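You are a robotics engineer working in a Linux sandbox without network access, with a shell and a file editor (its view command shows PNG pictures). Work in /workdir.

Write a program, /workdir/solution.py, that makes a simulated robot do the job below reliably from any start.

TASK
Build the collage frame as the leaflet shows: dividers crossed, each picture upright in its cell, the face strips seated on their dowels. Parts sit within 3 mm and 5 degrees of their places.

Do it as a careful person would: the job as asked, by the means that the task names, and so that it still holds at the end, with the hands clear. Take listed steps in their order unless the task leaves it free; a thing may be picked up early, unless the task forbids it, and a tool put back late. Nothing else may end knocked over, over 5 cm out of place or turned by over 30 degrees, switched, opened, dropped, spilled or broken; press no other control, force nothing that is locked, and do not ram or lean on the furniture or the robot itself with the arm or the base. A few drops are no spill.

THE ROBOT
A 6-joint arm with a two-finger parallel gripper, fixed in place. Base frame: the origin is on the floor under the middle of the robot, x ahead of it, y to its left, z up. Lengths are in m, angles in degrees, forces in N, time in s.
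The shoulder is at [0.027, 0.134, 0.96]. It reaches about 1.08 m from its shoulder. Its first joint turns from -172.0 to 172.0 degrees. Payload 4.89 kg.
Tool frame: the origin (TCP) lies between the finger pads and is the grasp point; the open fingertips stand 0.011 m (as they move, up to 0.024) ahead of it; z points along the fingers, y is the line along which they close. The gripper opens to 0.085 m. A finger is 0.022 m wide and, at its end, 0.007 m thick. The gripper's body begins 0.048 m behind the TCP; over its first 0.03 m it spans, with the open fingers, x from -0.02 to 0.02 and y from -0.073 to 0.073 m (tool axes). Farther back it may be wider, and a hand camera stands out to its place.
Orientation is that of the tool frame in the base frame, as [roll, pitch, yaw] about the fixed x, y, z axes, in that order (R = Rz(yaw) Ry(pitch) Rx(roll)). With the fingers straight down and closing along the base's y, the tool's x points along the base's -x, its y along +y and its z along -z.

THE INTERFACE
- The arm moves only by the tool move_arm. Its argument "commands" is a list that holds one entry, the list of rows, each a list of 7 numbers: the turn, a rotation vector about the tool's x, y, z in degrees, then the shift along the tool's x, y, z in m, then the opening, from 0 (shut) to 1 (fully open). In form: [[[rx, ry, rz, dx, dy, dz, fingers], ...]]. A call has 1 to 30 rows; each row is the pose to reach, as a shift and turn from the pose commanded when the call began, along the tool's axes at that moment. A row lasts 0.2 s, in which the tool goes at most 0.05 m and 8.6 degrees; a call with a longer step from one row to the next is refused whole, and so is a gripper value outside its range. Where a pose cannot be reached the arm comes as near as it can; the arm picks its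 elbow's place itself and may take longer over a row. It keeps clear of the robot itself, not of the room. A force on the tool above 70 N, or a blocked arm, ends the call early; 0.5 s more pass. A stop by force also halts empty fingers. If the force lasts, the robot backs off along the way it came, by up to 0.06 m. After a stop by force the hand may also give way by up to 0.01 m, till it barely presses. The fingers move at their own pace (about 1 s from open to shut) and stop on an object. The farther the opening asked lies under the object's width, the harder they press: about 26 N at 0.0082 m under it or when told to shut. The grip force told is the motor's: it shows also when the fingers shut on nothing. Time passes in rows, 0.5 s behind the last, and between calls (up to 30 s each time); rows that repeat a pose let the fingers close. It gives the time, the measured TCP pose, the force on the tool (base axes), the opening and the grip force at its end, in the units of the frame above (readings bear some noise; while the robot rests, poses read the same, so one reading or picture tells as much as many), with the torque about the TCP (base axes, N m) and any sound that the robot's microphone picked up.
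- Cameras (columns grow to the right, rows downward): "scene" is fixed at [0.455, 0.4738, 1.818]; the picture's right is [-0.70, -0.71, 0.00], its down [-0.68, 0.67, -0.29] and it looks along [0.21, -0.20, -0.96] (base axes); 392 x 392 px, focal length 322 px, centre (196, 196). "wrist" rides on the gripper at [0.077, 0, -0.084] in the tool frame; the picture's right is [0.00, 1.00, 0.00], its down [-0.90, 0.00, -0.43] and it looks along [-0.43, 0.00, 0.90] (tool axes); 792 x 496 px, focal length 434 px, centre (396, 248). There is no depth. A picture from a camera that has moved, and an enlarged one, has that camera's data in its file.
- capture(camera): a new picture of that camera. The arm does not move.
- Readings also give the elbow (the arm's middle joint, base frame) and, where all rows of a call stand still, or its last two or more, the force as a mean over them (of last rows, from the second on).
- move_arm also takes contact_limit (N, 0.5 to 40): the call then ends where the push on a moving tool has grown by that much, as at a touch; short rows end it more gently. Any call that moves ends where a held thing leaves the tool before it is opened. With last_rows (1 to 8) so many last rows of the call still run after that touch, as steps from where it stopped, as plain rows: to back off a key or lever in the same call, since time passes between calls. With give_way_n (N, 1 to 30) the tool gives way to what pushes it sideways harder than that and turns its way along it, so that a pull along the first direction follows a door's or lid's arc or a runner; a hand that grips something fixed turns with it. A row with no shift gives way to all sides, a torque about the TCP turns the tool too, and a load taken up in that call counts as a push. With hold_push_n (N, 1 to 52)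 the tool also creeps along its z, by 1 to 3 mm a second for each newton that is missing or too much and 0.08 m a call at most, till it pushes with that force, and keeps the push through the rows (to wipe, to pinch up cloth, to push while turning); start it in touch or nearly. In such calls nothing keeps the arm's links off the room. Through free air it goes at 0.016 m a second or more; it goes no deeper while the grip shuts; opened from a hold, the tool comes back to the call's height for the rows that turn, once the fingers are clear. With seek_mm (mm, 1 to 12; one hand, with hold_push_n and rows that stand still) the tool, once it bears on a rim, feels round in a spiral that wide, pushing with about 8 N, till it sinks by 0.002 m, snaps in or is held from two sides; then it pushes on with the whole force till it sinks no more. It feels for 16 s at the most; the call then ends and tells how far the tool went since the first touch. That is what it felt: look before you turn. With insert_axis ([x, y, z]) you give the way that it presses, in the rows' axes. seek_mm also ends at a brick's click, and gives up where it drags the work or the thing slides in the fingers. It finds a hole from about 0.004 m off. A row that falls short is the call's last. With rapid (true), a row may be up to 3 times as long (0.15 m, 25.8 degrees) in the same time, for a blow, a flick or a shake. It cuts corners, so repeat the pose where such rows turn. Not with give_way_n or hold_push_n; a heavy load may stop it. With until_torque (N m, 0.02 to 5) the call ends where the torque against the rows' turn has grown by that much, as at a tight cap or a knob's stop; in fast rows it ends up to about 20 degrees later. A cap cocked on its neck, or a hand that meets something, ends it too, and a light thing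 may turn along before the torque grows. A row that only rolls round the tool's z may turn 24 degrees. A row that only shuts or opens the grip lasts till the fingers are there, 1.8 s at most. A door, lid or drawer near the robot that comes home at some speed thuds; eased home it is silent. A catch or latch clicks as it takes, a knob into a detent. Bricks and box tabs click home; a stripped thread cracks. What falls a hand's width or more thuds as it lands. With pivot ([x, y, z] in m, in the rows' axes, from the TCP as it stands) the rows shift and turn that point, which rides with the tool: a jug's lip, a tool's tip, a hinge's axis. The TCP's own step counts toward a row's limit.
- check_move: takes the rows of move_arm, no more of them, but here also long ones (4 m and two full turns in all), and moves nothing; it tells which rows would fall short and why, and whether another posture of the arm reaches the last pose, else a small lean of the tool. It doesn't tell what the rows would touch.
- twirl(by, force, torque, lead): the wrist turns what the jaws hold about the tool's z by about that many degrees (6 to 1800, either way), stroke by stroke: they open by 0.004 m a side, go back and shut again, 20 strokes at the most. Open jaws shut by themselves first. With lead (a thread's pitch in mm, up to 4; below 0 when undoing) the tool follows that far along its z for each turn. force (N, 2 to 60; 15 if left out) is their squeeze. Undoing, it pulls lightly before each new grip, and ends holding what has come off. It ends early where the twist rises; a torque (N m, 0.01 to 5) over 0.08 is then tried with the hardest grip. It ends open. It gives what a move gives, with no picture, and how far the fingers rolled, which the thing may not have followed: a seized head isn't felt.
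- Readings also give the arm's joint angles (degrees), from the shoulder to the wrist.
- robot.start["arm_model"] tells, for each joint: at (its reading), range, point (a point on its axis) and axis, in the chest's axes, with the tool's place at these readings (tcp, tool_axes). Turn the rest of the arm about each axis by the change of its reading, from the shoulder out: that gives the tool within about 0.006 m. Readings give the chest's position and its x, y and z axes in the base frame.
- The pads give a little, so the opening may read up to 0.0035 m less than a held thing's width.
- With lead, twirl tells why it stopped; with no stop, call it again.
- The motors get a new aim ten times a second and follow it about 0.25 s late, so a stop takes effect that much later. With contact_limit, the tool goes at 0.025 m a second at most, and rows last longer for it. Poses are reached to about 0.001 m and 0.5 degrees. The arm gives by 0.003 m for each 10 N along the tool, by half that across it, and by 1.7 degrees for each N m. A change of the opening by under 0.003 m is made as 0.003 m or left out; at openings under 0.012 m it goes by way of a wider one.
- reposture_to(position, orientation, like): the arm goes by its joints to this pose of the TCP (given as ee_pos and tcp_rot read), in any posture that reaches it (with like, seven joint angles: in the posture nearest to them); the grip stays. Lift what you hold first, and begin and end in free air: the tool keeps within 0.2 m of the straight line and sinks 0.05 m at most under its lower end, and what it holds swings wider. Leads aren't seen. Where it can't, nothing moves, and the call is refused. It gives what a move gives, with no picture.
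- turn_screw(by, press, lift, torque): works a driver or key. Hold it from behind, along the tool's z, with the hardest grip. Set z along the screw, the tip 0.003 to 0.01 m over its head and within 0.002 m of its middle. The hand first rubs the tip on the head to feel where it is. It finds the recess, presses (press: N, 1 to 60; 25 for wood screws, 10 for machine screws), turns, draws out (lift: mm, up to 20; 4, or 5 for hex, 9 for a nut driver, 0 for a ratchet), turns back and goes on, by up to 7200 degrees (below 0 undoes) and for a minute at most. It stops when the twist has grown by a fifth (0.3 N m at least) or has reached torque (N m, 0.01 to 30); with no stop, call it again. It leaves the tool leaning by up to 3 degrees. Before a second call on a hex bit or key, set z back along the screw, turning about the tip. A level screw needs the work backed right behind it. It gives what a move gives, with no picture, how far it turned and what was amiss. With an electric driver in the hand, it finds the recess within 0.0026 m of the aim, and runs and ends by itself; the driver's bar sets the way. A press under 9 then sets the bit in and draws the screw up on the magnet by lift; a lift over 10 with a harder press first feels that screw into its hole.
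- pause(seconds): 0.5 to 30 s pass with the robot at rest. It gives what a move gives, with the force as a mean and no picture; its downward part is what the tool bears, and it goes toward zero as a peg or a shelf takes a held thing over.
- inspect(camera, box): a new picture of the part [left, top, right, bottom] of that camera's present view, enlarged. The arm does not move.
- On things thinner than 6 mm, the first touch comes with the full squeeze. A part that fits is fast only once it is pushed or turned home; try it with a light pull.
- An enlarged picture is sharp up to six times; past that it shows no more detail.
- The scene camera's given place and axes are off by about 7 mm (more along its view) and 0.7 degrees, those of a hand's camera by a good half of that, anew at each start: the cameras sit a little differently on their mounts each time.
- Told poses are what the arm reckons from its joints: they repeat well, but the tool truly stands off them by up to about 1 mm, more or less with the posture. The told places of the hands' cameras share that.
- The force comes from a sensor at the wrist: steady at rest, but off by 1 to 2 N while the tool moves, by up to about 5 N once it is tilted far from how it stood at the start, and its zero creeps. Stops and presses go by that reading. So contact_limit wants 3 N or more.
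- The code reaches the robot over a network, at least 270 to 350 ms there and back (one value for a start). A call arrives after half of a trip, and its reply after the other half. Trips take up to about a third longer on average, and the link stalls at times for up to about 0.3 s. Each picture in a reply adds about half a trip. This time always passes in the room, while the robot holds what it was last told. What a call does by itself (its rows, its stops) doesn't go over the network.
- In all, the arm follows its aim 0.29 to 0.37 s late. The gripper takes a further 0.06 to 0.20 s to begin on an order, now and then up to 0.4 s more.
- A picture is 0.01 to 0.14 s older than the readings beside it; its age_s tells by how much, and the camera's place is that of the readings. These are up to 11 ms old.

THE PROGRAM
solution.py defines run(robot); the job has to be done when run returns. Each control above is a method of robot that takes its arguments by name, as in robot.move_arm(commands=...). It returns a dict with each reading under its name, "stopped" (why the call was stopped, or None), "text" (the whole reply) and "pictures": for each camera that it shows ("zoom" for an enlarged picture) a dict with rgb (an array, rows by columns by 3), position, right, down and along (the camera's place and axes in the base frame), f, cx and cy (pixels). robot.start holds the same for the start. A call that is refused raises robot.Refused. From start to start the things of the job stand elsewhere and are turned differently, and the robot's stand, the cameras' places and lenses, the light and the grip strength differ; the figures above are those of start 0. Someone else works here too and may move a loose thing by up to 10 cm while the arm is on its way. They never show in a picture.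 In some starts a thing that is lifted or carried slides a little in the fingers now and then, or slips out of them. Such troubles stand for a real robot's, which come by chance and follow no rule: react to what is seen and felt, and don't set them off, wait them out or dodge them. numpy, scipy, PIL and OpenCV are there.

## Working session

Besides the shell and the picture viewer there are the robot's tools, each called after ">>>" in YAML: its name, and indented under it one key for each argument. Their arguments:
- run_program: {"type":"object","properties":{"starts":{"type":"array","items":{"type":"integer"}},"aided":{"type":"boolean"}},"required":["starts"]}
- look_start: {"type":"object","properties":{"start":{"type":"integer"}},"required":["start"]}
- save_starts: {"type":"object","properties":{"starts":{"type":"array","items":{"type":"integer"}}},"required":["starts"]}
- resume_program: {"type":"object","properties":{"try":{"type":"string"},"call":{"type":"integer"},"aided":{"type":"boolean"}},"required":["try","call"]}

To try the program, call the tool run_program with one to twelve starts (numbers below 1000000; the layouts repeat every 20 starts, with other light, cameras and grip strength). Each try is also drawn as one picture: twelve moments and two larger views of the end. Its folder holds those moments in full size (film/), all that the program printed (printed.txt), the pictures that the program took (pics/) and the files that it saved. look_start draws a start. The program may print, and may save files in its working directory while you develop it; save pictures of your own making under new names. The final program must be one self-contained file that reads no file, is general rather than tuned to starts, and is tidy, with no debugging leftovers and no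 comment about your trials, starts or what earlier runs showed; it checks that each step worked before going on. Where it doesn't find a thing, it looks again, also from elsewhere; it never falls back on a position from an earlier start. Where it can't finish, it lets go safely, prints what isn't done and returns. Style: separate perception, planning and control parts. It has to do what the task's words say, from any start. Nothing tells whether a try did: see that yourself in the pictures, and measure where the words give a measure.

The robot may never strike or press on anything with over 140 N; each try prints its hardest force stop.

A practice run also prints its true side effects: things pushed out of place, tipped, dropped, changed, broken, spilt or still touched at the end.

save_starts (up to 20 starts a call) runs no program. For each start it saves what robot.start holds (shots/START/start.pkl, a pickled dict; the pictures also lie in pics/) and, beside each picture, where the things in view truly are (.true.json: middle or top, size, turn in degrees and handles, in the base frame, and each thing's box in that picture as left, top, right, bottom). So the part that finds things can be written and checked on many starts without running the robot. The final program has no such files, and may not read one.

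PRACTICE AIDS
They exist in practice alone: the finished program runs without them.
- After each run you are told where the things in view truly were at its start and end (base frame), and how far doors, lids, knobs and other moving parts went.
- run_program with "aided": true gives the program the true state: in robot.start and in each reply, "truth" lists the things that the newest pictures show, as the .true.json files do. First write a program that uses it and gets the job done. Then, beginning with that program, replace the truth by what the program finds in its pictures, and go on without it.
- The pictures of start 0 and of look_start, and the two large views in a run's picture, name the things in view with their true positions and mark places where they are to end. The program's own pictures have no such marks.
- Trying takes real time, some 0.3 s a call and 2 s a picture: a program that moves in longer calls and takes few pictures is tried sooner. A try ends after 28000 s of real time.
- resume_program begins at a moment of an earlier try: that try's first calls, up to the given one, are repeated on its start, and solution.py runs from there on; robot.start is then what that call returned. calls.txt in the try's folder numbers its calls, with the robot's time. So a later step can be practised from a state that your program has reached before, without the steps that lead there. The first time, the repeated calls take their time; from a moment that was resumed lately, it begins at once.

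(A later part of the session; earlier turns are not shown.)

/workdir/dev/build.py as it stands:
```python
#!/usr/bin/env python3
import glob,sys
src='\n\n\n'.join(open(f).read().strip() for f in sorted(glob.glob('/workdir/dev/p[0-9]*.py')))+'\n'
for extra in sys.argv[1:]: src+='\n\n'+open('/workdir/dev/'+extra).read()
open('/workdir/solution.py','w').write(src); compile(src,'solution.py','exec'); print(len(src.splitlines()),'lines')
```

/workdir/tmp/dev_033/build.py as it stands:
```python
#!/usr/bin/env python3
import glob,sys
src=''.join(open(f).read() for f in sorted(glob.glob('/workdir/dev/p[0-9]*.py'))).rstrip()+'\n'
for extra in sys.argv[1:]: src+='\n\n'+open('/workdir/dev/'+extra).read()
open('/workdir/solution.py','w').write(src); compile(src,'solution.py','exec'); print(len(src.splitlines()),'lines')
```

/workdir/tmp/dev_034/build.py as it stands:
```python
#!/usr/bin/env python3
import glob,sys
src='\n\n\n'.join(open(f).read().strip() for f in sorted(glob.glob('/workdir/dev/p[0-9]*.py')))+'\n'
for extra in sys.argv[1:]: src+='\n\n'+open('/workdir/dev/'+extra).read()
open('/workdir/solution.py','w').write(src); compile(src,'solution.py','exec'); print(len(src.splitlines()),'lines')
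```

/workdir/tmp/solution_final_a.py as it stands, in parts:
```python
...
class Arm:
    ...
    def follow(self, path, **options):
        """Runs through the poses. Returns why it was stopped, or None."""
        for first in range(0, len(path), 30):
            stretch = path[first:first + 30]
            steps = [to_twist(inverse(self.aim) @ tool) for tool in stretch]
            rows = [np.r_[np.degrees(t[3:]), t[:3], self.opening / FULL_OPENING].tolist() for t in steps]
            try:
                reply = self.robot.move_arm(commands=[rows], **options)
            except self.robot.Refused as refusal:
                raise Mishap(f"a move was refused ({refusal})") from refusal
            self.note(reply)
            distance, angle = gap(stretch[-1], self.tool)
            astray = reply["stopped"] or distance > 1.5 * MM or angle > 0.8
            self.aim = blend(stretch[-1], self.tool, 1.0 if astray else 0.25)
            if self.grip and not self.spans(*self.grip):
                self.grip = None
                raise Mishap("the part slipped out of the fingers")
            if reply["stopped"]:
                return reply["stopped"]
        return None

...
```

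View /workdir/tmp/ends_034_035.png

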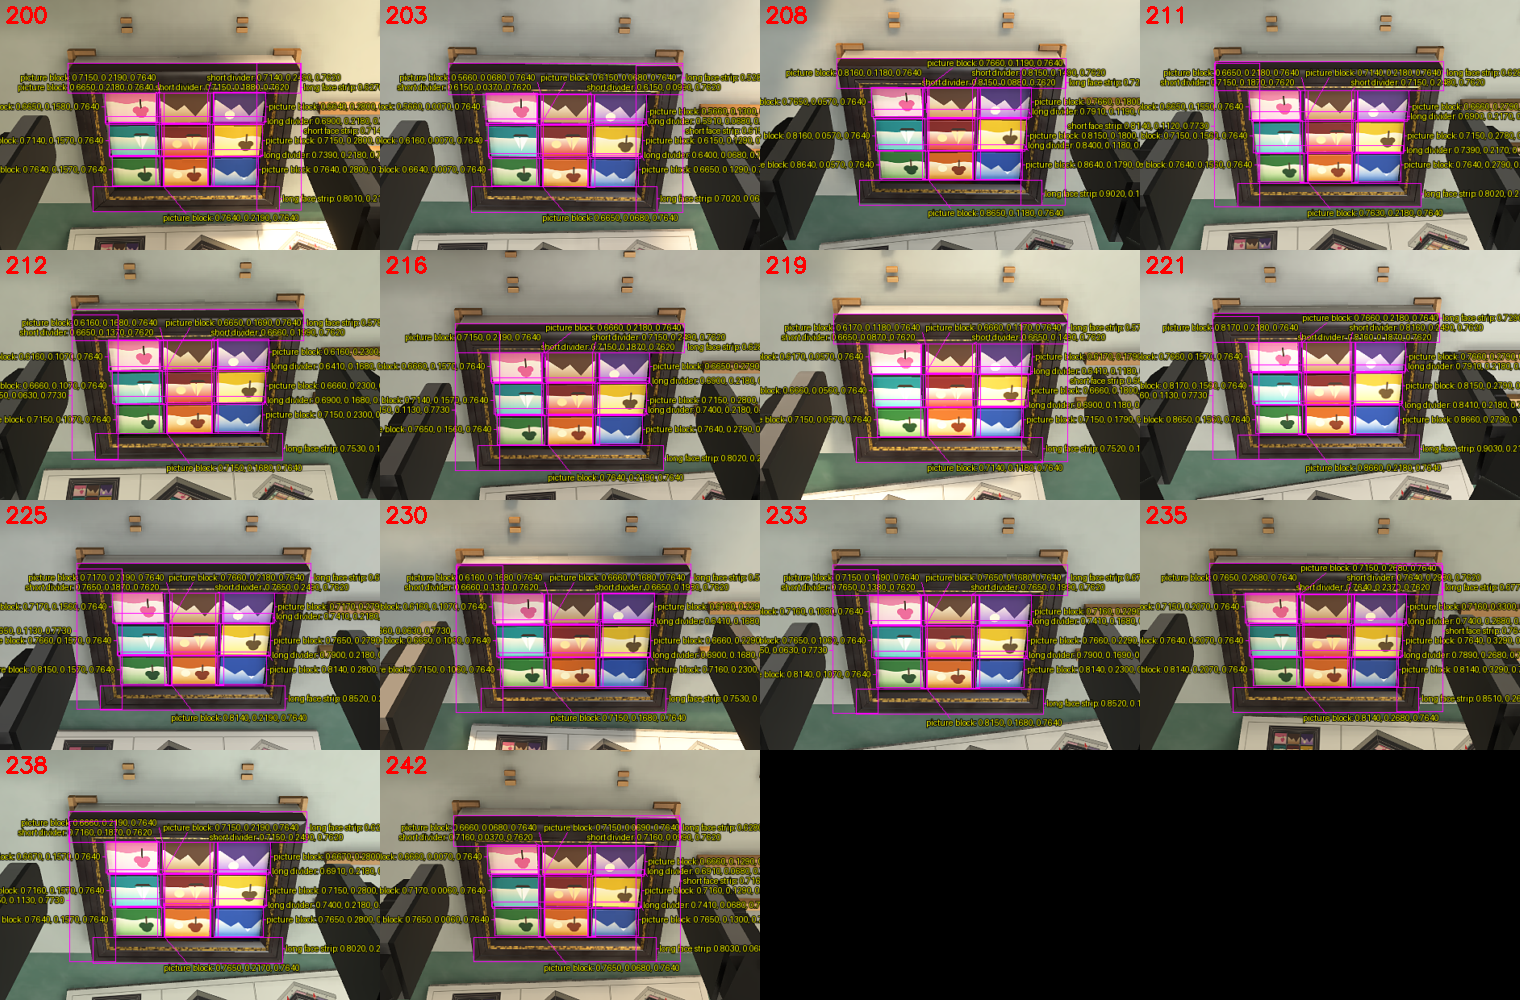

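```bash
cd /workdir
cat > tmp/t_ends.py <<'EOF'
import glob, sys, cv2, numpy as np
tiles=[]
for d in sorted(glob.glob(sys.argv[1])):
    f=sorted(glob.glob(d+'/pics/*_wrist.png'))[-1]
    t=cv2.imread(f)[40:400,96:696]
    t=cv2.resize((255*(t/255.)**0.6).astype(np.uint8),(500,300),interpolation=cv2.INTER_AREA)
    cv2.putText(t,d.split('_start')[1],(5,22),0,0.7,(0,0,255),2)
    tiles.append(t)
while len(tiles)%3: tiles.append(np.zeros_like(tiles[0]))
cv2.imwrite(sys.argv[2],np.vstack([np.hstack(tiles[i:i+3]) for i in range(0,len(tiles),3)]))
EOF
OMP_NUM_THREADS=1 python3 tmp/t_ends.py '/workdir/runs/03[45]_start*' tmp/last_034_035.png
```

```text
(no output)
```

View /workdir/tmp/last_034_035.png

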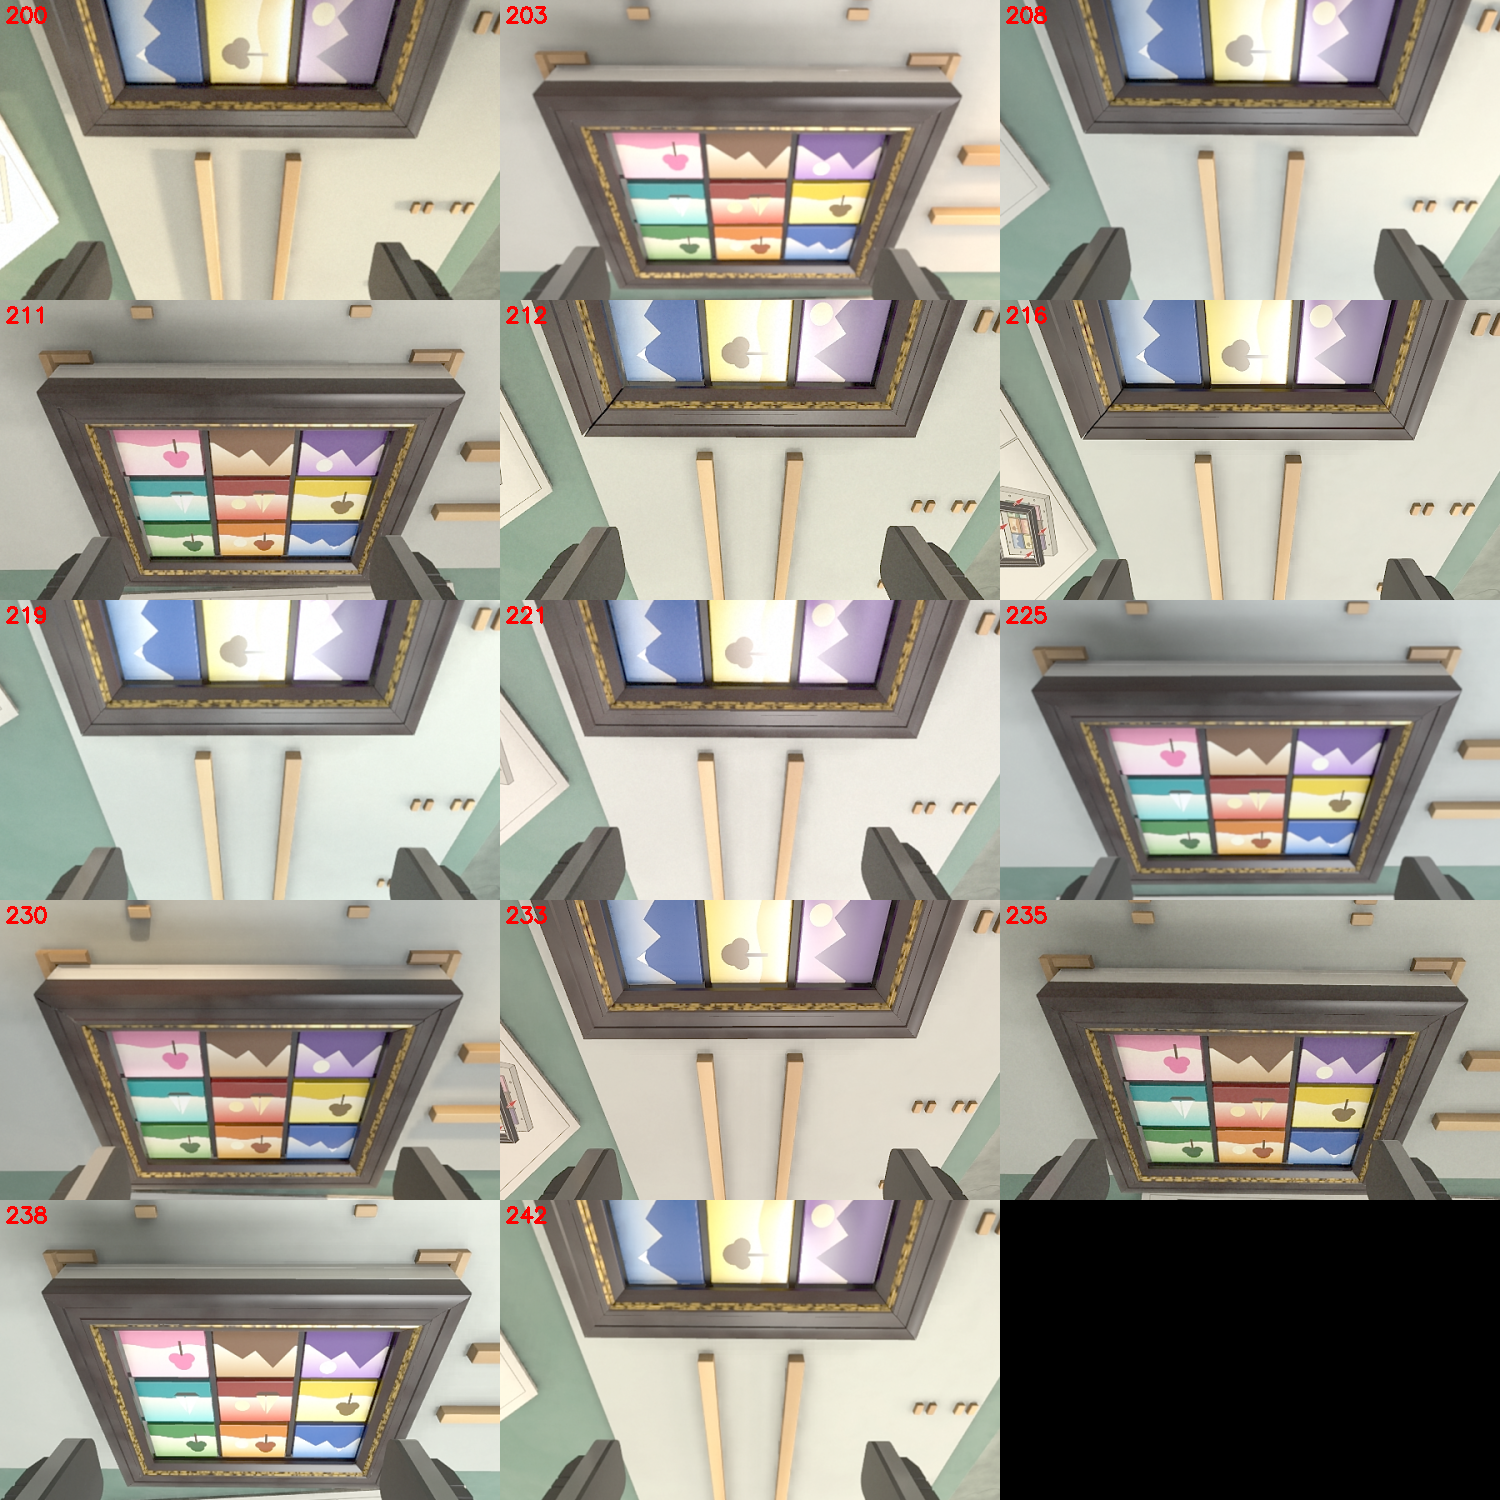

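>>> run_program:
  starts: [244,246,247,249,254,257]

```text
start 244: the program ran to its end; ended at 1220 s after 528 calls; force stops 0; side effects: none; picture: runs/036_start244/film.png
truly, at the start (base frame, m): long divider middle [0.525, 0.218, 0.756], turned -90.0 degrees; long divider middle [0.485, 0.218, 0.756], turned -90.0 degrees; short divider middle [0.515, 0.498, 0.756], turned -90.0 degrees; short divider middle [0.48, 0.498, 0.756], turned -90.0 degrees; picture block middle [0.458, -0.065, 0.756], turned -114.0 degrees; picture block middle [0.734, -0.067, 0.758], turned 165.0 degrees; picture block middle [0.561, -0.046, 0.758], turned 106.0 degrees; picture block middle [0.808, -0.169, 0.755], turned -121.0 degrees; picture block middle [0.492, -0.142, 0.758], turned -173.0 degrees; picture block middle [0.628, 0.05, 0.758], turned -27.0 degrees; picture block middle [0.64, -0.08, 0.758], turned 161.0 degrees; picture block middle [0.656, -0.162, 0.758], turned 122.0 degrees; picture block middle [0.521, -0.222, 0.756], turned 137.0 degrees; long face strip middle [0.665, 0.406, 0.764], turned 0.0 degrees; short face strip middle [0.665, 0.474, 0.764], turned 0.0 degrees; long face strip middle [0.648, 0.657, 0.761], turned -29.0 degrees
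truly, at the end (base frame, m): long divider middle [0.543, 0.218, 0.751], turned -88.0 degrees; long divider middle [0.69, 0.218, 0.762], turned 90.0 degrees; short divider middle [0.515, 0.498, 0.756], turned -90.0 degrees; short divider middle [0.48, 0.498, 0.756], turned -90.0 degrees; picture block middle [0.457, -0.065, 0.756], turned -113.0 degrees; picture block middle [0.734, -0.067, 0.758], turned 165.0 degrees; picture block middle [0.561, -0.046, 0.758], turned 106.0 degrees; picture block middle [0.809, -0.169, 0.755], turned -121.0 degrees; picture block middle [0.492, -0.142, 0.758], turned -173.0 degrees; picture block middle [0.628, 0.05, 0.758], turned -27.0 degrees; picture block middle [0.64, -0.08, 0.758], turned 161.0 degrees; picture block middle [0.656, -0.162, 0.758], turned 122.0 degrees; long face strip middle [0.665, 0.406, 0.764], turned 0.0 degrees; short face strip middle [0.665, 0.474, 0.764], turned 0.0 degrees; long face strip middle [0.648, 0.657, 0.761], turned -29.0 degrees; short face strip middle [0.665, 0.542, 0.764], turned 0.0 degrees
long divider: the long divider did not go in
long divider: the part slipped out of the fingers
long divider: found no way to take the long divider
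long divider: found no way to take the long divider
long divider: found no way to take the long divider
long divider: found no way to take the long divider
long divider: found no way to take the long divider
long divider: found no way to take the long divider
long divider: found no way to take the long divider
long divider: found no way to take the long divider
long divider: found no way to take the long divider
long divider: found no way to take the long divider
long divider: found no way to take the long divider
long divider: found no way to take the long divider
long divider: found no way to take the long divider
long divider: found no way to take the long divider
long divider: found no way to take the long divider
long divider: found no way to take the long divider
long divider: found no way to take the long divider
long divider: found no way to take the long divider
Not done: long divider, short divider, short divider, blue picture, orange picture, green picture, yellow picture, red picture, teal picture, purple picture, brown picture, pink picture, long face strip, long face strip, short face strip, short face strip

start 246: the program ran to its end; ended at 1540 s after 683 calls; force stops 0; side effects: none; picture: runs/036_start246/film.png
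truly, at the start (base frame, m): long divider middle [0.575, 0.268, 0.756], turned -90.0 degrees; long divider middle [0.64, 0.407, 0.756], turned -180.0 degrees; short divider middle [0.565, 0.548, 0.756], turned -90.0 degrees; short divider middle [0.53, 0.548, 0.756], turned -90.0 degrees; picture block middle [0.521, 0.103, 0.758], turned 159.0 degrees; picture block middle [0.68, -0.076, 0.758], turned 2.0 degrees; picture block middle [0.508, -0.074, 0.757], turned 59.0 degrees; picture block middle [0.829, -0.129, 0.758], turned -50.0 degrees; picture block middle [0.655, 0.068, 0.758], turned 117.0 degrees; picture block middle [0.843, -0.036, 0.758], turned 132.0 degrees; picture block middle [0.638, -0.165, 0.757], turned 127.0 degrees; picture block middle [0.52, 0.011, 0.758], turned 71.0 degrees; picture block middle [0.61, -0.01, 0.758], turned 175.0 degrees; long face strip middle [0.715, 0.456, 0.764], turned 0.0 degrees; short face strip middle [0.715, 0.524, 0.764], turned 0.0 degrees; long face strip middle [0.715, 0.66, 0.764], turned 0.0 degrees
truly, at the end (base frame, m): long divider middle [0.74, 0.268, 0.762], turned -90.0 degrees; long divider middle [0.691, 0.268, 0.762], turned -90.0 degrees; short divider middle [0.715, 0.299, 0.762], turned -180.0 degrees; short divider middle [0.715, 0.238, 0.762], turned 180.0 degrees; picture block middle [0.765, 0.329, 0.764], turned -90.0 degrees; picture block middle [0.765, 0.268, 0.764], turned -89.0 degrees; picture block middle [0.764, 0.207, 0.764], turned -90.0 degrees; picture block middle [0.715, 0.33, 0.764], turned -90.0 degrees; picture block middle [0.716, 0.268, 0.764], turned -90.0 degrees; picture block middle [0.715, 0.207, 0.764], turned -91.0 degrees; picture block middle [0.666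, 0.33, 0.764], turned -90.0 degrees; picture block middle [0.666, 0.268, 0.764], turned -90.0 degrees; picture block middle [0.666, 0.207, 0.764], turned -91.0 degrees; long face strip middle [0.802, 0.268, 0.773], turned 90.0 degrees; short face strip middle [0.715, 0.163, 0.773], turned 0.0 degrees; long face strip middle [0.628, 0.268, 0.773], turned -90.0 degrees
teal picture: the part slipped out of the fingers
teal picture: the part slipped out of the fingers
brown picture: the part slipped out of the fingers
short face strip: the part slipped out of the fingers
The frame is built.

start 247: the program ran to its end; ended at 1222 s after 557 calls; force stops 0; side effects: none; picture: runs/036_start247/film.png
truly, at the start (base frame, m): long divider middle [0.625, 0.118, 0.756], turned -90.0 degrees; long divider middle [0.585, 0.118, 0.756], turned -90.0 degrees; short divider middle [0.615, 0.398, 0.756], turned -90.0 degrees; short divider middle [0.58, 0.398, 0.756], turned -90.0 degrees; picture block middle [0.711, -0.163, 0.758], turned 6.0 degrees; picture block middle [0.89, -0.21, 0.758], turned 139.0 degrees; picture block middle [0.809, -0.058, 0.758], turned -127.0 degrees; picture block middle [0.56, -0.255, 0.757], turned 139.0 degrees; picture block middle [0.688, -0.267, 0.758], turned -84.0 degrees; picture block middle [0.801, -0.16, 0.758], turned -138.0 degrees; picture block middle [0.576, -0.11, 0.758], turned -74.0 degrees; picture block middle [0.888, -0.066, 0.758], turned -92.0 degrees; picture block middle [0.834, -0.309, 0.758], turned 154.0 degrees; long face strip middle [0.765, 0.306, 0.764], turned 0.0 degrees; short face strip middle [0.765, 0.374, 0.764], turned 0.0 degrees; long face strip middle [0.771, 0.54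, 0.764], turned 11.0 degrees
truly, at the end (base frame, m): long divider middle [0.74, 0.118, 0.762], turned -90.0 degrees; long divider middle [0.79, 0.118, 0.762], turned 90.0 degrees; short divider middle [0.765, 0.149, 0.762], turned -180.0 degrees; short divider middle [0.765, 0.087, 0.762], turned -180.0 degrees; picture block middle [0.815, 0.18, 0.764], turned -90.0 degrees; picture block middle [0.815, 0.119, 0.764], turned -90.0 degrees; picture block middle [0.814, 0.056, 0.764], turned -90.0 degrees; picture block middle [0.765, 0.18, 0.764], turned -90.0 degrees; picture block middle [0.766, 0.119, 0.764], turned -90.0 degrees; picture block middle [0.765, 0.057, 0.764], turned -90.0 degrees; picture block middle [0.716, 0.179, 0.764], turned -90.0 degrees; picture block middle [0.716, 0.119, 0.764], turned -90.0 degrees; picture block middle [0.717, 0.057, 0.764], turned -90.0 degrees; long face strip middle [0.678, 0.118, 0.773], turned -90.0 degrees; short face strip middle [0.765, 0.013, 0.773], turned 0.0 degrees; long face strip middle [0.852, 0.118, 0.773], turned 90.0 degrees
The frame is built.

start 249: the program ran to its end; ended at 1301 s after 587 calls; force stops 0; side effects: none; picture: runs/036_start249/film.png
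truly, at the start (base frame, m): long divider middle [0.475, 0.118, 0.756], turned -90.0 degrees; long divider middle [0.401, 0.133, 0.747], turned 88.0 degrees; short divider middle [0.465, 0.398, 0.756], turned -90.0 degrees; short divider middle [0.405, 0.512, 0.754], turned -109.0 degrees; picture block middle [0.711, -0.246, 0.758], turned -13.0 degrees; picture block middle [0.751, -0.167, 0.757], turned -116.0 degrees; picture block middle [0.578, -0.183, 0.758], turned -93.0 degrees; picture block middle [0.691, -0.325, 0.755], turned -104.0 degrees; picture block middle [0.411, -0.227, 0.757], turned -62.0 degrees; picture block middle [0.55, -0.085, 0.758], turned 20.0 degrees; picture block middle [0.595, -0.278, 0.758], turned 141.0 degrees; picture block middle [0.424, -0.076, 0.758], turned 168.0 degrees; picture block middle [0.497, -0.298, 0.758], turned -62.0 degrees; long face strip middle [0.615, 0.306, 0.764], turned 0.0 degrees; short face strip middle [0.615, 0.374, 0.764], turned 0.0 degrees; long face strip middle [0.589, 0.557, 0.758], turned -162.0 degrees
truly, at the end (base frame, m): long divider middle [0.64, 0.119, 0.762], turned -90.0 degrees; long divider middle [0.591, 0.118, 0.762], turned -90.0 degrees; short divider middle [0.615, 0.149, 0.762], turned -180.0 degrees; short divider middle [0.615, 0.088, 0.762], turned -180.0 degrees; picture block middle [0.664, 0.18, 0.764], turned -90.0 degrees; picture block middle [0.664, 0.119, 0.764], turned -90.0 degrees; picture block middle [0.665, 0.057, 0.764], turned -90.0 degrees; picture block middle [0.616, 0.179, 0.764], turned -90.0 degrees; picture block middle [0.615, 0.118, 0.764], turned -90.0 degrees; picture block middle [0.615, 0.056, 0.764], turned -90.0 degrees; picture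 block middle [0.565, 0.18, 0.764], turned -90.0 degrees; picture block middle [0.567, 0.119, 0.764], turned -90.0 degrees; picture block middle [0.565, 0.057, 0.764], turned -90.0 degrees; long face strip middle [0.528, 0.118, 0.773], turned -90.0 degrees; short face strip middle [0.615, 0.013, 0.773], turned 0.0 degrees; long face strip middle [0.702, 0.118, 0.773], turned 90.0 degrees
green picture: the green picture has moved
The frame is built.

start 254: the program ran to its end; ended at 1617 s after 731 calls; force stops 0; side effects: none; picture: runs/036_start254/film.png
truly, at the start (base frame, m): long divider middle [0.525, 0.168, 0.756], turned -90.0 degrees; long divider middle [0.485, 0.168, 0.756], turned -90.0 degrees; short divider middle [0.515, 0.448, 0.756], turned -90.0 degrees; short divider middle [0.468, 0.461, 0.756], turned -67.0 degrees; picture block middle [0.468, -0.035, 0.758], turned -128.0 degrees; picture block middle [0.719, -0.054, 0.758], turned -22.0 degrees; picture block middle [0.721, -0.139, 0.758], turned 165.0 degrees; picture block middle [0.709, -0.251, 0.758], turned 178.0 degrees; picture block middle [0.802, -0.132, 0.757], turned -59.0 degrees; picture block middle [0.63, -0.022, 0.758], turned -90.0 degrees; picture block middle [0.792, -0.242, 0.758], turned -91.0 degrees; picture block middle [0.565, -0.027, 0.758], turned -111.0 degrees; picture block middle [0.581, -0.128, 0.758], turned 115.0 degrees; long face strip middle [0.665, 0.356, 0.764], turned 0.0 degrees; short face strip middle [0.665, 0.424, 0.764], turned 0.0 degrees; long face strip middle [0.665, 0.56, 0.764], turned 0.0 degrees
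truly, at the end (base frame, m): long divider middle [0.641, 0.168, 0.762], turned -90.0 degrees; long divider middle [0.69, 0.168, 0.762], turned -90.0 degrees; short divider middle [0.665, 0.199, 0.762], turned -180.0 degrees; short divider middle [0.665, 0.137, 0.762], turned -180.0 degrees; picture block middle [0.715, 0.229, 0.764], turned -90.0 degrees; picture block middle [0.715, 0.169, 0.764], turned -90.0 degrees; picture block middle [0.715, 0.106, 0.764], turned -90.0 degrees; picture block middle [0.665, 0.229, 0.764], turned -90.0 degrees; picture block middle [0.665, 0.168, 0.764], turned -90.0 degrees; picture block middle [0.665, 0.106, 0.764], turned -90.0 degrees; picture block middle [0.617, 0.23, 0.764], turned -90.0 degrees; picture block middle [0.616, 0.168, 0.764], turned -90.0 degrees; picture block middle [0.617, 0.107, 0.764], turned -90.0 degrees; long face strip middle [0.579, 0.168, 0.773], turned -90.0 degrees; short face strip middle [0.666, 0.273, 0.773], turned 180.0 degrees; long face strip middle [0.752, 0.168, 0.773], turned 90.0 degrees
short divider: the part slipped out of the fingers
long face strip: the part slipped out of the fingers
short face strip: the part slipped out of the fingers
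The frame is built.

start 257: the program ran to its end; ended at 1215 s after 543 calls; force stops 0; side effects: none; picture: runs/036_start257/film.png
truly, at the start (base frame, m): long divider middle [0.53, -0.163, 0.756], turned -2.0 degrees; long divider middle [0.485, 0.068, 0.756], turned -90.0 degrees; short divider middle [0.515, 0.348, 0.756], turned -90.0 degrees; short divider middle [0.48, 0.348, 0.756], turned -90.0 degrees; picture block middle [0.55, -0.354, 0.758], turned -155.0 degrees; picture block middle [0.809, -0.301, 0.755], turned -71.0 degrees; picture block middle [0.596, -0.108, 0.758], turned 18.0 degrees; picture block middle [0.663, -0.335, 0.758], turned -69.0 degrees; picture block middle [0.458, -0.243, 0.756], turned 86.0 degrees; picture block middle [0.711, -0.108, 0.758], turned 139.0 degrees; picture block middle [0.794, -0.191, 0.758], turned 144.0 degrees; picture block middle [0.519, -0.11, 0.758], turned 80.0 degrees; picture block middle [0.711, -0.229, 0.758], turned -174.0 degrees; long face strip middle [0.665, 0.256, 0.764], turned 0.0 degrees; short face strip middle [0.665, 0.324, 0.764], turned 0.0 degrees; long face strip middle [0.665, 0.46, 0.764], turned 0.0 degrees
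truly, at the end (base frame, m): long divider middle [0.69, 0.068, 0.762], turned -90.0 degrees; long divider middle [0.641, 0.068, 0.762], turned -90.0 degrees; short divider middle [0.665, 0.038, 0.762], turned -180.0 degrees; short divider middle [0.665, 0.099, 0.762], turned 180.0 degrees; picture block middle [0.715, 0.13, 0.764], turned -90.0 degrees; picture block middle [0.715, 0.069, 0.764], turned -90.0 degrees; picture block middle [0.714, 0.008, 0.764], turned -90.0 degrees; picture block middle [0.666, 0.129, 0.764], turned -90.0 degrees; picture block middle [0.665, 0.068, 0.764], turned -90.0 degrees; picture block middle [0.665, 0.007, 0.764], turned -90.0 degrees; picture block middle [0.617, 0.13, 0.764], turned -90.0 degrees; picture block middle [0.617, 0.068, 0.764], turned -90.0 degrees; picture block middle [0.617, 0.006, 0.764], turned -90.0 degrees; long face strip middle [0.752, 0.068, 0.773], turned 90.0 degrees; short face strip middle [0.665, -0.037, 0.773], turned 0.0 degrees; long face strip middle [0.578, 0.068, 0.773], turned -90.0 degrees
The frame is built.
```

```bash
cd /workdir
ls runs/036_start244/pics | grep png | tr '\n' ' ' | cut -c1-1500; echo; awk '{print $1,$2,$4}' runs/036_start244/calls.txt | sed -n 40,190p | tr '\n' ';' | sed 's/move_arm/m/g; s/capture/C/g' | cut -c1-3000; cat dev/d_log.py; cat dev/lib.py
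```

```text
000_scene.png 000_wrist.png 002_wrist.png 005_wrist.png 007_wrist.png 010_wrist.png 012_wrist.png 015_wrist.png 017_wrist.png 020_wrist.png 022_wrist.png 025_wrist.png 027_wrist.png 030_wrist.png 032_wrist.png 035_wrist.png 037_wrist.png 040_wrist.png 042_wrist.png 045_wrist.png 047_wrist.png 050_wrist.png 052_wrist.png 055_wrist.png 057_wrist.png 061_wrist.png 064_wrist.png 068_wrist.png 073_wrist.png 078_wrist.png 090_wrist.png 107_wrist.png 117_wrist.png 125_wrist.png 133_wrist.png 145_wrist.png 160_wrist.png 169_wrist.png 181_wrist.png 193_wrist.png 195_wrist.png 197_wrist.png 200_wrist.png 203_wrist.png 205_wrist.png 208_wrist.png 218_wrist.png 220_wrist.png 222_wrist.png 225_wrist.png 228_wrist.png 230_wrist.png 233_wrist.png 238_wrist.png 242_wrist.png 252_wrist.png 254_wrist.png 257_wrist.png 259_wrist.png 266_wrist.png 268_wrist.png 270_wrist.png 272_wrist.png 275_wrist.png 278_wrist.png 284_wrist.png 286_wrist.png 288_wrist.png 291_wrist.png 294_wrist.png 296_wrist.png 302_wrist.png 304_wrist.png 307_wrist.png 309_wrist.png 312_wrist.png 314_wrist.png 321_wrist.png 323_wrist.png 325_wrist.png 327_wrist.png 330_wrist.png 332_wrist.png 339_wrist.png 341_wrist.png 343_wrist.png 345_wrist.png 348_wrist.png 350_wrist.png 357_wrist.png 359_wrist.png 361_wrist.png 363_wrist.png 366_wrist.png 368_wrist.png 375_wrist.png 377_wrist.png 379_wrist.png 381_wrist.png 384_wrist.png 386_wrist.png 393_wrist.png 395_wrist.png 397_wrist.png 399_wrist.png 402_wrist.png 404_wrist.png 41

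40 75.6 C;41 78.1 m;42 78.5 C;43 80.8 m;44 81.2 C;45 83.1 m;46 83.5 C;47 115.2 m;48 119.2 m;49 119.6 C;50 122.1 m;51 122.5 C;52 126.6 m;53 129.9 m;54 130.3 C;55 133.7 m;56 135.8 m;57 138.0 m;58 138.3 C;59 141.8 m;60 144.2 m;61 145.7 m;62 146.1 C;63 148.9 m;64 152.0 m;65 155.2 m;66 158.3 m;67 161.0 m;68 162.9 m;69 164.9 m;70 167.4 m;71 169.0 m;72 169.3 C;73 172.1 m;74 175.3 m;75 178.4 m;76 181.6 m;77 184.7 m;78 187.9 m;79 191.0 m;80 194.2 m;81 196.5 m;82 198.5 m;83 200.4 m;84 202.9 m;85 204.4 m;86 204.8 C;87 207.6 m;88 210.8 m;89 212.6 m;90 214.3 m;91 216.3 m;92 218.7 m;93 220.3 m;94 220.6 C;95 223.4 m;96 225.8 m;97 227.8 m;98 229.7 m;99 232.2 m;100 233.8 m;101 234.1 C;102 236.9 m;103 239.6 m;104 241.5 m;105 243.5 m;106 246.0 m;107 247.5 m;108 247.9 C;109 250.7 m;110 253.8 m;111 257.0 m;112 260.1 m;113 263.3 m;114 265.1 m;115 266.8 m;116 268.8 m;117 271.3 m;118 272.8 m;119 273.2 C;120 276.0 m;121 279.1 m;122 282.3 m;123 285.4 m;124 288.6 m;125 291.7 m;126 294.9 m;127 297.4 m;128 299.3 m;129 301.2 m;130 303.8 m;131 305.3 m;132 305.7 C;133 308.5 m;134 311.6 m;135 314.1 m;136 316.1 m;137 318.1 m;138 320.6 m;139 322.1 m;140 322.5 C;141 325.3 m;142 328.4 m;143 331.6 m;144 334.7 m;145 337.2 m;146 339.2 m;147 341.1 m;148 343.6 m;149 345.2 m;150 345.5 C;151 347.7 m;152 351.1 m;153 354.3 m;154 356.4 m;155 358.4 m;156 360.3 m;157 362.3 m;158 363.4 m;159 366.6 m;160 371.3 m;161 371.6 C;162 373.8 m;163 374.1 C;164 377.5 m;165 377.9 C;166 383.2 m;167 383.6 C;168 385.5 m;169 388.5 m;170 388.9 C;171 391.5 m;172 391.8 C;173 395.9 m;174 399.3 m;175 399.6 C;176 403.0 m;177 405.2 m;178 407.0 m;179 408.8 m;180 410.7 m;181 411.9 m;182 415.6 m;183 418.9 m;184 419.2 C;185 421.6 m;186 421.9 C;187 425.3 m;188 425.7 C;189 431.0 m;190 431.4 C;
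# ---- dev hooks
import pickle, time, traceback
_LOG={'views':[],'events':[]}
_T=[0.0]; _N=[0]
def _say(*a):
    line=f'[{_N[0]} {_T[0]:.0f}s] '+' '.join(str(x) for x in a); _LOG['events'].append(line); open('events.txt','a').write(line+'\n')
def _tw(t): return np.r_[t[:3]*1e3,np.degrees(t[3:])].round(2).tolist()
def _wrap(owner,name,after):
    get=(lambda: owner[name]) if isinstance(owner,dict) else (lambda: getattr(owner,name))
    f=get()
    def g(*a,**k):
        r=f(*a,**k); after(r,*a,**k); return r
    if isinstance(owner,dict): owner[name]=g
    else: setattr(owner,name,g)
_G=globals(); _B=[None]
def _c(p): return _tw(to_twist(inverse(_B[0].bench.case)@p))
def _note(r,s,reply):
    _T[0]=reply['time_s']; _N[0]+=1
    if reply.get('stopped') and 'as much as was asked' not in reply['stopped']: _say('   stopped:',reply['stopped'][:50],reply['force'])
    if 'sound' in reply and reply['sound']: _say('   sound',reply['sound'])
_wrap(Arm,'note',_note)
_TR=[[]]
def _pic(s):
    r=s.robot.capture(camera='wrist'); _N[0]+=1; _TR[0]=r.get('truth',[]); return r['pictures']['wrist']
Arm.picture=_pic
def _true(p):
    if not _TR[0]: return ''
    t=min(_TR[0],key=lambda t:np.linalg.norm(p[:3,3]-t['centre'])); e=(t['centre']-p[:3,3])*1e3
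    return 'TRUE d%s dyaw %.1f tilt %s/%.1f'%(e.round(1).tolist(),(t['yaw']-heading_of(p[:3,0])+90)%180-90,t['tilt'],lean_of(p[:3,2])) if np.linalg.norm(e)<40 else 'TRUE none'
_lu=Arm.line_up
def _l(s,goal,m):
    M=[]; r=_lu(s,goal,lambda t:(M.append(round(float(m(t)),1)),m(t))[1]); _say('  line_up',r,M); return r
Arm.line_up=_l
def _look(r,s): r.n=len(_LOG['views']); _LOG['views'].append((None,r.tool,r.width,r.focal,r.centre,s.bench.case.copy(),s.held and (s.held.kind.name,s.held.pose.copy())))
_wrap(Scout,'look',_look)
_wrap(_G,'track_held',lambda r,v,h:_say('  held v%d q%.2f'%(v.n,r.quality),_tw(to_twist(inverse(v.tool)@r.pose@inverse(h.pose))),'w%.1f'%(v.width*1e3),'at',_c(r.pose)[:3],_true(r.pose)))
_wrap(_G,'track_part',lambda r,v,p,o:_say('  lying v%d q%.2f'%(v.n,r.quality),_tw(to_twist(inverse(p.pose)@r.pose))))
_wrap(_G,'track_case',lambda r,v,b,o=():_say('  case v%d'%v[0].n,r if r is None else _tw(to_twist(inverse(b.case)@r))))
_wrap(_G,'find_again',lambda r,v,p,b,*a:_say(' again',p.name,[x.n for x in v],r and (r.name,round(float(r.merit),2),_c(r.pose),_true(r.pose))))
_wrap(_G,'height_above',lambda r,*a:_say('  height %.1f'%(r*1e3)))
_wrap(Scout,'take_stock',lambda r,s,v,*a:_say('stock',len(s.bench.loose),'missing',[p.name for p in s.bench.missing()]))
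#_wrap(Arm,'settle',lambda r,s,g,**k:_say('  settle',_tw(np.r_[(s.tool-g)[:3,3],to_twist(inverse(g)@s.tool)[3:]])))
_wrap(Arm,'feel',lambda r,s,g,**k:_say('  feel',r,((s.tool-g)[:3,3]*1e3).round(1).tolist(),s.force.tolist()))
_wrap(GraspPlanner,'detour',lambda r,*a:_say(' detour',r and (round(r[0].cost,1),_c(r[1]))))
_wrap(GraspPlanner,'slide_out',lambda r,*a:_say(' slide',r and (r[1]*1e3).round(0).tolist()))
_wrap(GraspPlanner,'upswing',lambda r,s,h:_say(' upswing',r and _c(r(0)),h.pose[1,2].round(1)))
_wrap(Builder,'stand_up',lambda r,*a:_say(' STOOD'))
_wrap(Builder,'put_down',lambda r,s,p:_say(' PUT',_c(p)))
_pick=Builder.pick
def _p(s,part,g,*a,**k): _say('PICK',part.name,'cost %.1f'%g.cost,'open %.0f'%(g.opening*1e3),_tw(to_twist(g.hold@inverse(DOWN)))); return _pick(s,part,g,*a,**k)
Builder.pick=_p
_wrap(Builder,'level_on_rim',lambda r,s,b:_say('  levelled',_tw(to_twist(s.held.pose))[:3]))
_wrap(_G,'track_seated',lambda r,v,p,o:_say('  seat v%d q%.2f'%(v[0].n,r.quality),_tw(to_twist(inverse(p.pose)@r.pose)),_true(r.pose)))
_wrap(Builder,'confirm',lambda r,s,p:_say('SEATED',p.name))
_wrap(Arm,'close_on',lambda r,s,*w:r or _say('  close',r,s.width))
_wrap(Builder,'press',lambda r,s,p:_say(' PRESSED'))
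_mi=Mishap.__init__
def _m(s,*a): _mi(s,*a); _say('MISHAP',*a)
Mishap.__init__=_m
_bi=Builder.__init__
def _b(s,robot): _bi(s,robot); _B[0]=s
Builder.__init__=_b
_run=run
def run(robot):
    t0=time.time()
    try: _run(robot)
    except Exception: _say(traceback.format_exc()); print(traceback.format_exc()[-100:])
    b=_B[0]; o=b.optics; _LOG['optics']=(o.told_mount,o.error,o.gains,o.level); _LOG['start']={k:v for k,v in robot.start.items()}
    _LOG['filled']=[p.filled for p in b.bench.places]; _LOG['loose']=[(p.kind.name,p.pose,p.picture and p.picture.name) for p in b.bench.loose]; _LOG['case']=b.bench.case
    pickle.dump(_LOG,open('log.pkl','wb'))
    print('filled',sum(_LOG['filled']),'mishaps',sum('MISHAP' in e for e in _LOG['events']),'real %.0f'%(time.time()-t0))
import glob,pickle,sys,os,time
for f in sorted(glob.glob('/workdir/dev/p[0-9]*.py')): exec(compile(open(f).read(),f,'exec'))
sys.path.insert(0,'/workdir/dev')
from mont import mont
np.set_printoptions(precision=4,suppress=True,linewidth=160)
def load(s):
    o=pickle.load(open(sorted(glob.glob(f'/workdir/runs/0[01][0189]_start{s}/out.pkl'))[-1],'rb'))
    op=Optics(o['start']); V=lambda k:[View(p,op,told_camera(p)@inverse(op.told_mount),.085) for p in o[k]]
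    rough=find_case(V('search')[0],.769)
    case=calibrate(op,V('cal')+([V('survey')[k] for k in (1,2,10,11)] if len(o['survey'])==15 and len(o['cal'])==5 else []),rough if rough is not None else shift(*o['F']))
    return o,op,rough,case,V('cal'),V('survey')
def draw(view,items,zoom=3,box=None,pad=25):
    """items: (shape,pose,style[,others]) -> enlarged crop with traced points (green matched / red not)"""
    P=np.vstack([view.project(apply(i[1],i[0].corners)) for i in items])
    l,t=np.maximum(P.min(0)-pad,0).astype(int); r,b=np.minimum(P.max(0)+pad,view.rgb.shape[1::-1]).astype(int)
    if box is not None: l,t,r,b=box
    if r-l<10 or b-t<10: return None
    im=cv2.resize(np.ascontiguousarray(view.rgb[t:b,l:r]),None,fx=zoom,fy=zoom,interpolation=cv2.INTER_CUBIC)
    for it in items:
        line=trace(view,it[0],it[1],it[2],it[3] if len(it)>3 else ())
        if not len(line.local): continue
        off,w=find_edges(view,it[2],line,2)
        for p,o_,w_ in zip(line.pixels,off,w):
            c=(0,255,0) if w_>.5 and abs(o_)<1.2 else (255,0,0) if w_<=.5 else (255,0,255)
            cv2.circle(im,tuple((((p-[l,t])+.5)*zoom*8-4).astype(int)),8,c,-1,shift=3)
    return im
KINDS={k.name:k for k in (LONG_DIVIDER,SHORT_DIVIDER,LONG_STRIP,SHORT_STRIP,BLOCK)}
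def loadlog(run,only=None):
    L=pickle.load(open(sorted(glob.glob(f'/workdir/runs/{run}*/log.pkl'))[-1],'rb'))
    op=Optics(L['start']); op.told_mount,op.error,op.gains,op.level=L['optics']
    vs=[]
    files=sorted(glob.glob(sorted(glob.glob(f'/workdir/runs/{run}*/'))[-1]+'pics/*_wrist.png'),key=lambda f:int(os.path.basename(f).split('_')[0]))[-len(L['views']):]
    for (png,tool,width,f,c,case,held),file in zip(L['views'],files):
        v=View.__new__(View); v.optics=op; v.width=width; v.rgb=cv2.imdecode(png,1) if png is not None else cv2.imread(file)[...,::-1].copy() if only is None or len(vs) in only else None; v.focal=f; v.centre=c; v.tool=tool; v.case=case
        v.held=held and Part(KINDS[held[0]],held[1]); vs.append(v)
    return L,op,vs
def save(name,ims,cols=2):
    ims=[i for i in ims if i is not None]
    h=max(i.shape[0] for i in ims); w=max(i.shape[1] for i in ims); rows=(len(ims)+cols-1)//cols
    M=np.zeros((h*rows,w*cols,3),np.uint8)
    for k,i in enumerate(ims): M[k//cols*h:k//cols*h+i.shape[0],k%cols*w:k%cols*w+i.shape[1]]=i
    cv2.imwrite(f'/workdir/tmp/{name}.png',M[...,::-1])
```

View /workdir/runs/036_start244/film.png

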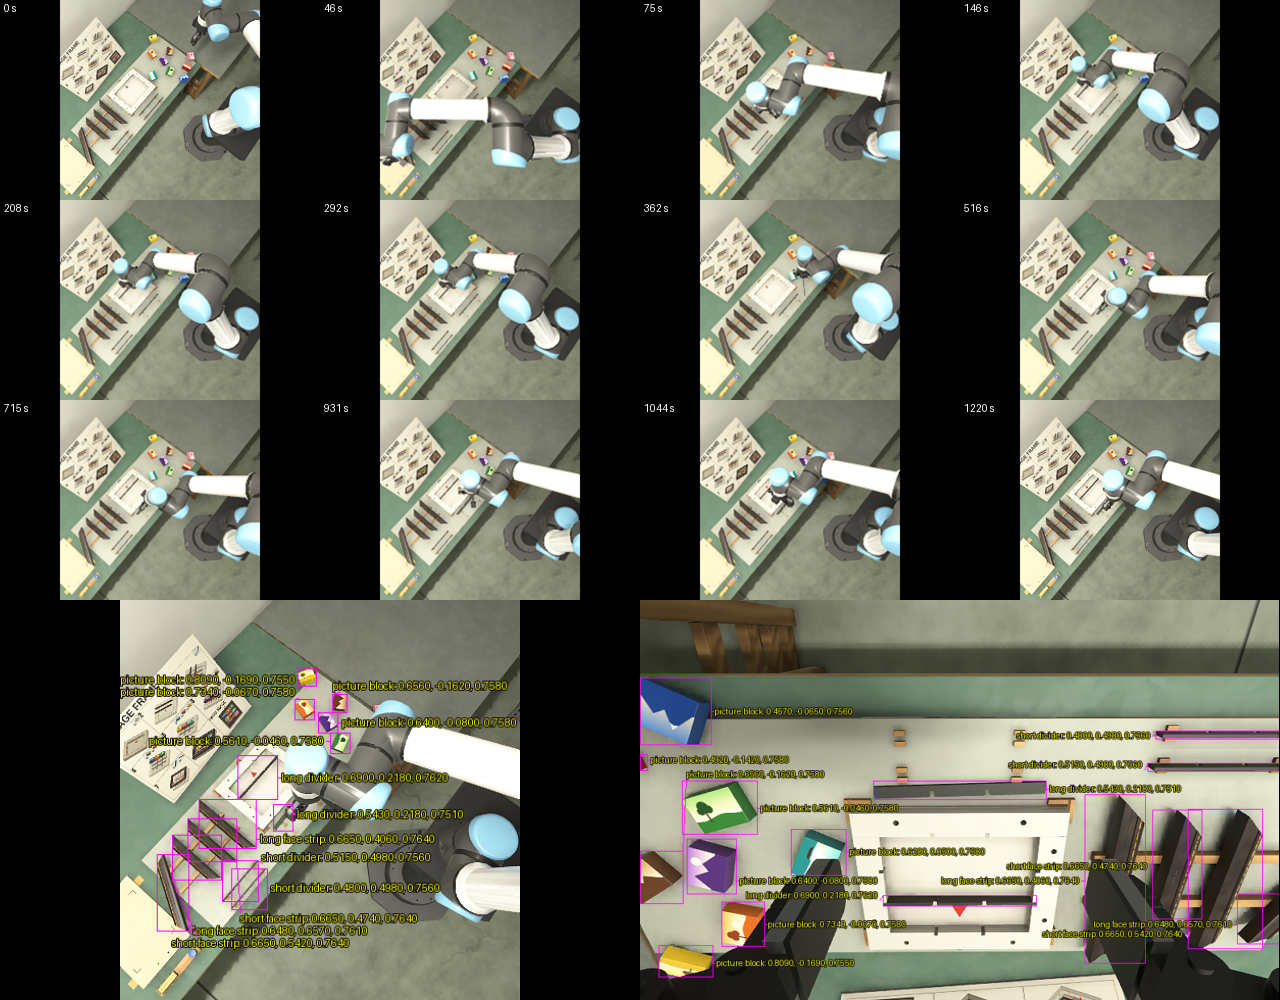

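```bash
cd /workdir; OMP_NUM_THREADS=1 python3 - <<'EOF'
import cv2, numpy as np
d='/workdir/runs/036_start244/pics/'
ims=[cv2.imread(d+f'{n:03d}_wrist.png') for n in (68,73,78,90,117,181)]
cv2.imwrite('/workdir/tmp/a244.png',np.vstack([np.hstack(ims[i:i+2]) for i in (0,2,4)]))
EOF
for n in 068 073 078 090 107 117 125 133 145 160 169 181; do cat runs/036_start244/pics/${n}_wrist.json; echo; done; python3 dev/build.py d_log.py
```

```text
{"position": [0.485, 0.1249, 0.9015], "right": [-1.0, 0.0036, 0.0052], "down": [0.0055, 0.9021, 0.4316], "along": [-0.0031, 0.4316, -0.9021], "f": 433.8, "cx": 396.0, "cy": 248.0, "age_s": 0.03}
{"position": [0.4855, 0.1251, 0.8867], "right": [-0.9999, -0.0054, 0.0124], "down": [0.0004, 0.9045, 0.4265], "along": [-0.0136, 0.4265, -0.9044], "f": 433.8, "cx": 396.0, "cy": 248.0, "age_s": 0.037}
{"position": [0.7008, 0.1252, 0.8919], "right": [-1.0, 0.0033, -0.0005], "down": [0.0027, 0.9035, 0.4285], "along": [0.0018, 0.4285, -0.9035], "f": 433.8, "cx": 396.0, "cy": 248.0, "age_s": 0.043}
{"position": [0.7008, 0.126, 0.8908], "right": [-1.0, -0.0005, -0.007], "down": [-0.0034, 0.9024, 0.4308], "along": [0.0062, 0.4308, -0.9024], "f": 433.8, "cx": 396.0, "cy": 248.0, "age_s": 0.055}
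{"position": [0.7007, 0.1246, 0.8896], "right": [-1.0, 0.0063, -0.0041], "down": [0.004, 0.899, 0.438], "along": [0.0064, 0.438, -0.899], "f": 433.8, "cx": 396.0, "cy": 248.0, "age_s": 0.056}
{"position": [0.7009, 0.1254, 0.8902], "right": [-1.0, -0.0026, 0.0007], "down": [-0.002, 0.9024, 0.4308], "along": [-0.0017, 0.4308, -0.9024], "f": 433.8, "cx": 396.0, "cy": 248.0, "age_s": 0.039}
{"position": [0.7006, 0.1243, 0.8892], "right": [-1.0, -0.0024, -0.003], "down": [-0.0034, 0.9001, 0.4355], "along": [0.0017, 0.4355, -0.9001], "f": 433.8, "cx": 396.0, "cy": 248.0, "age_s": 0.046}
{"position": [0.7021, 0.1258, 0.8891], "right": [-1.0, -0.0038, -0.001], "down": [-0.0039, 0.9046, 0.4263], "along": [-0.0006, 0.4263, -0.9046], "f": 433.8, "cx": 396.0, "cy": 248.0, "age_s": 0.046}
{"position": [0.7015, 0.1252, 0.8882], "right": [-1.0, -0.0014, 0.0011], "down": [-0.0008, 0.9016, 0.4328], "along": [-0.0016, 0.4328, -0.9016], "f": 433.8, "cx": 396.0, "cy": 248.0, "age_s": 0.054}
{"position": [0.7005, 0.1244, 0.8873], "right": [-1.0, 0.0032, -0.003], "down": [0.0016, 0.8994, 0.4372], "along": [0.0041, 0.4372, -0.8994], "f": 433.8, "cx": 396.0, "cy": 248.0, "age_s": 0.041}
{"position": [0.7012, 0.1268, 0.8881], "right": [-1.0, -0.0033, -0.0064], "down": [-0.0056, 0.9067, 0.4216], "along": [0.0044, 0.4216, -0.9067], "f": 433.8, "cx": 396.0, "cy": 248.0, "age_s": 0.052}
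{"position": [0.7011, 0.1261, 0.8875], "right": [-1.0, 0.0004, -0.0072], "down": [-0.0027, 0.9068, 0.4214], "along": [0.0068, 0.4214, -0.9068], "f": 433.8, "cx": 396.0, "cy": 248.0, "age_s": 0.051}
2197 lines
```

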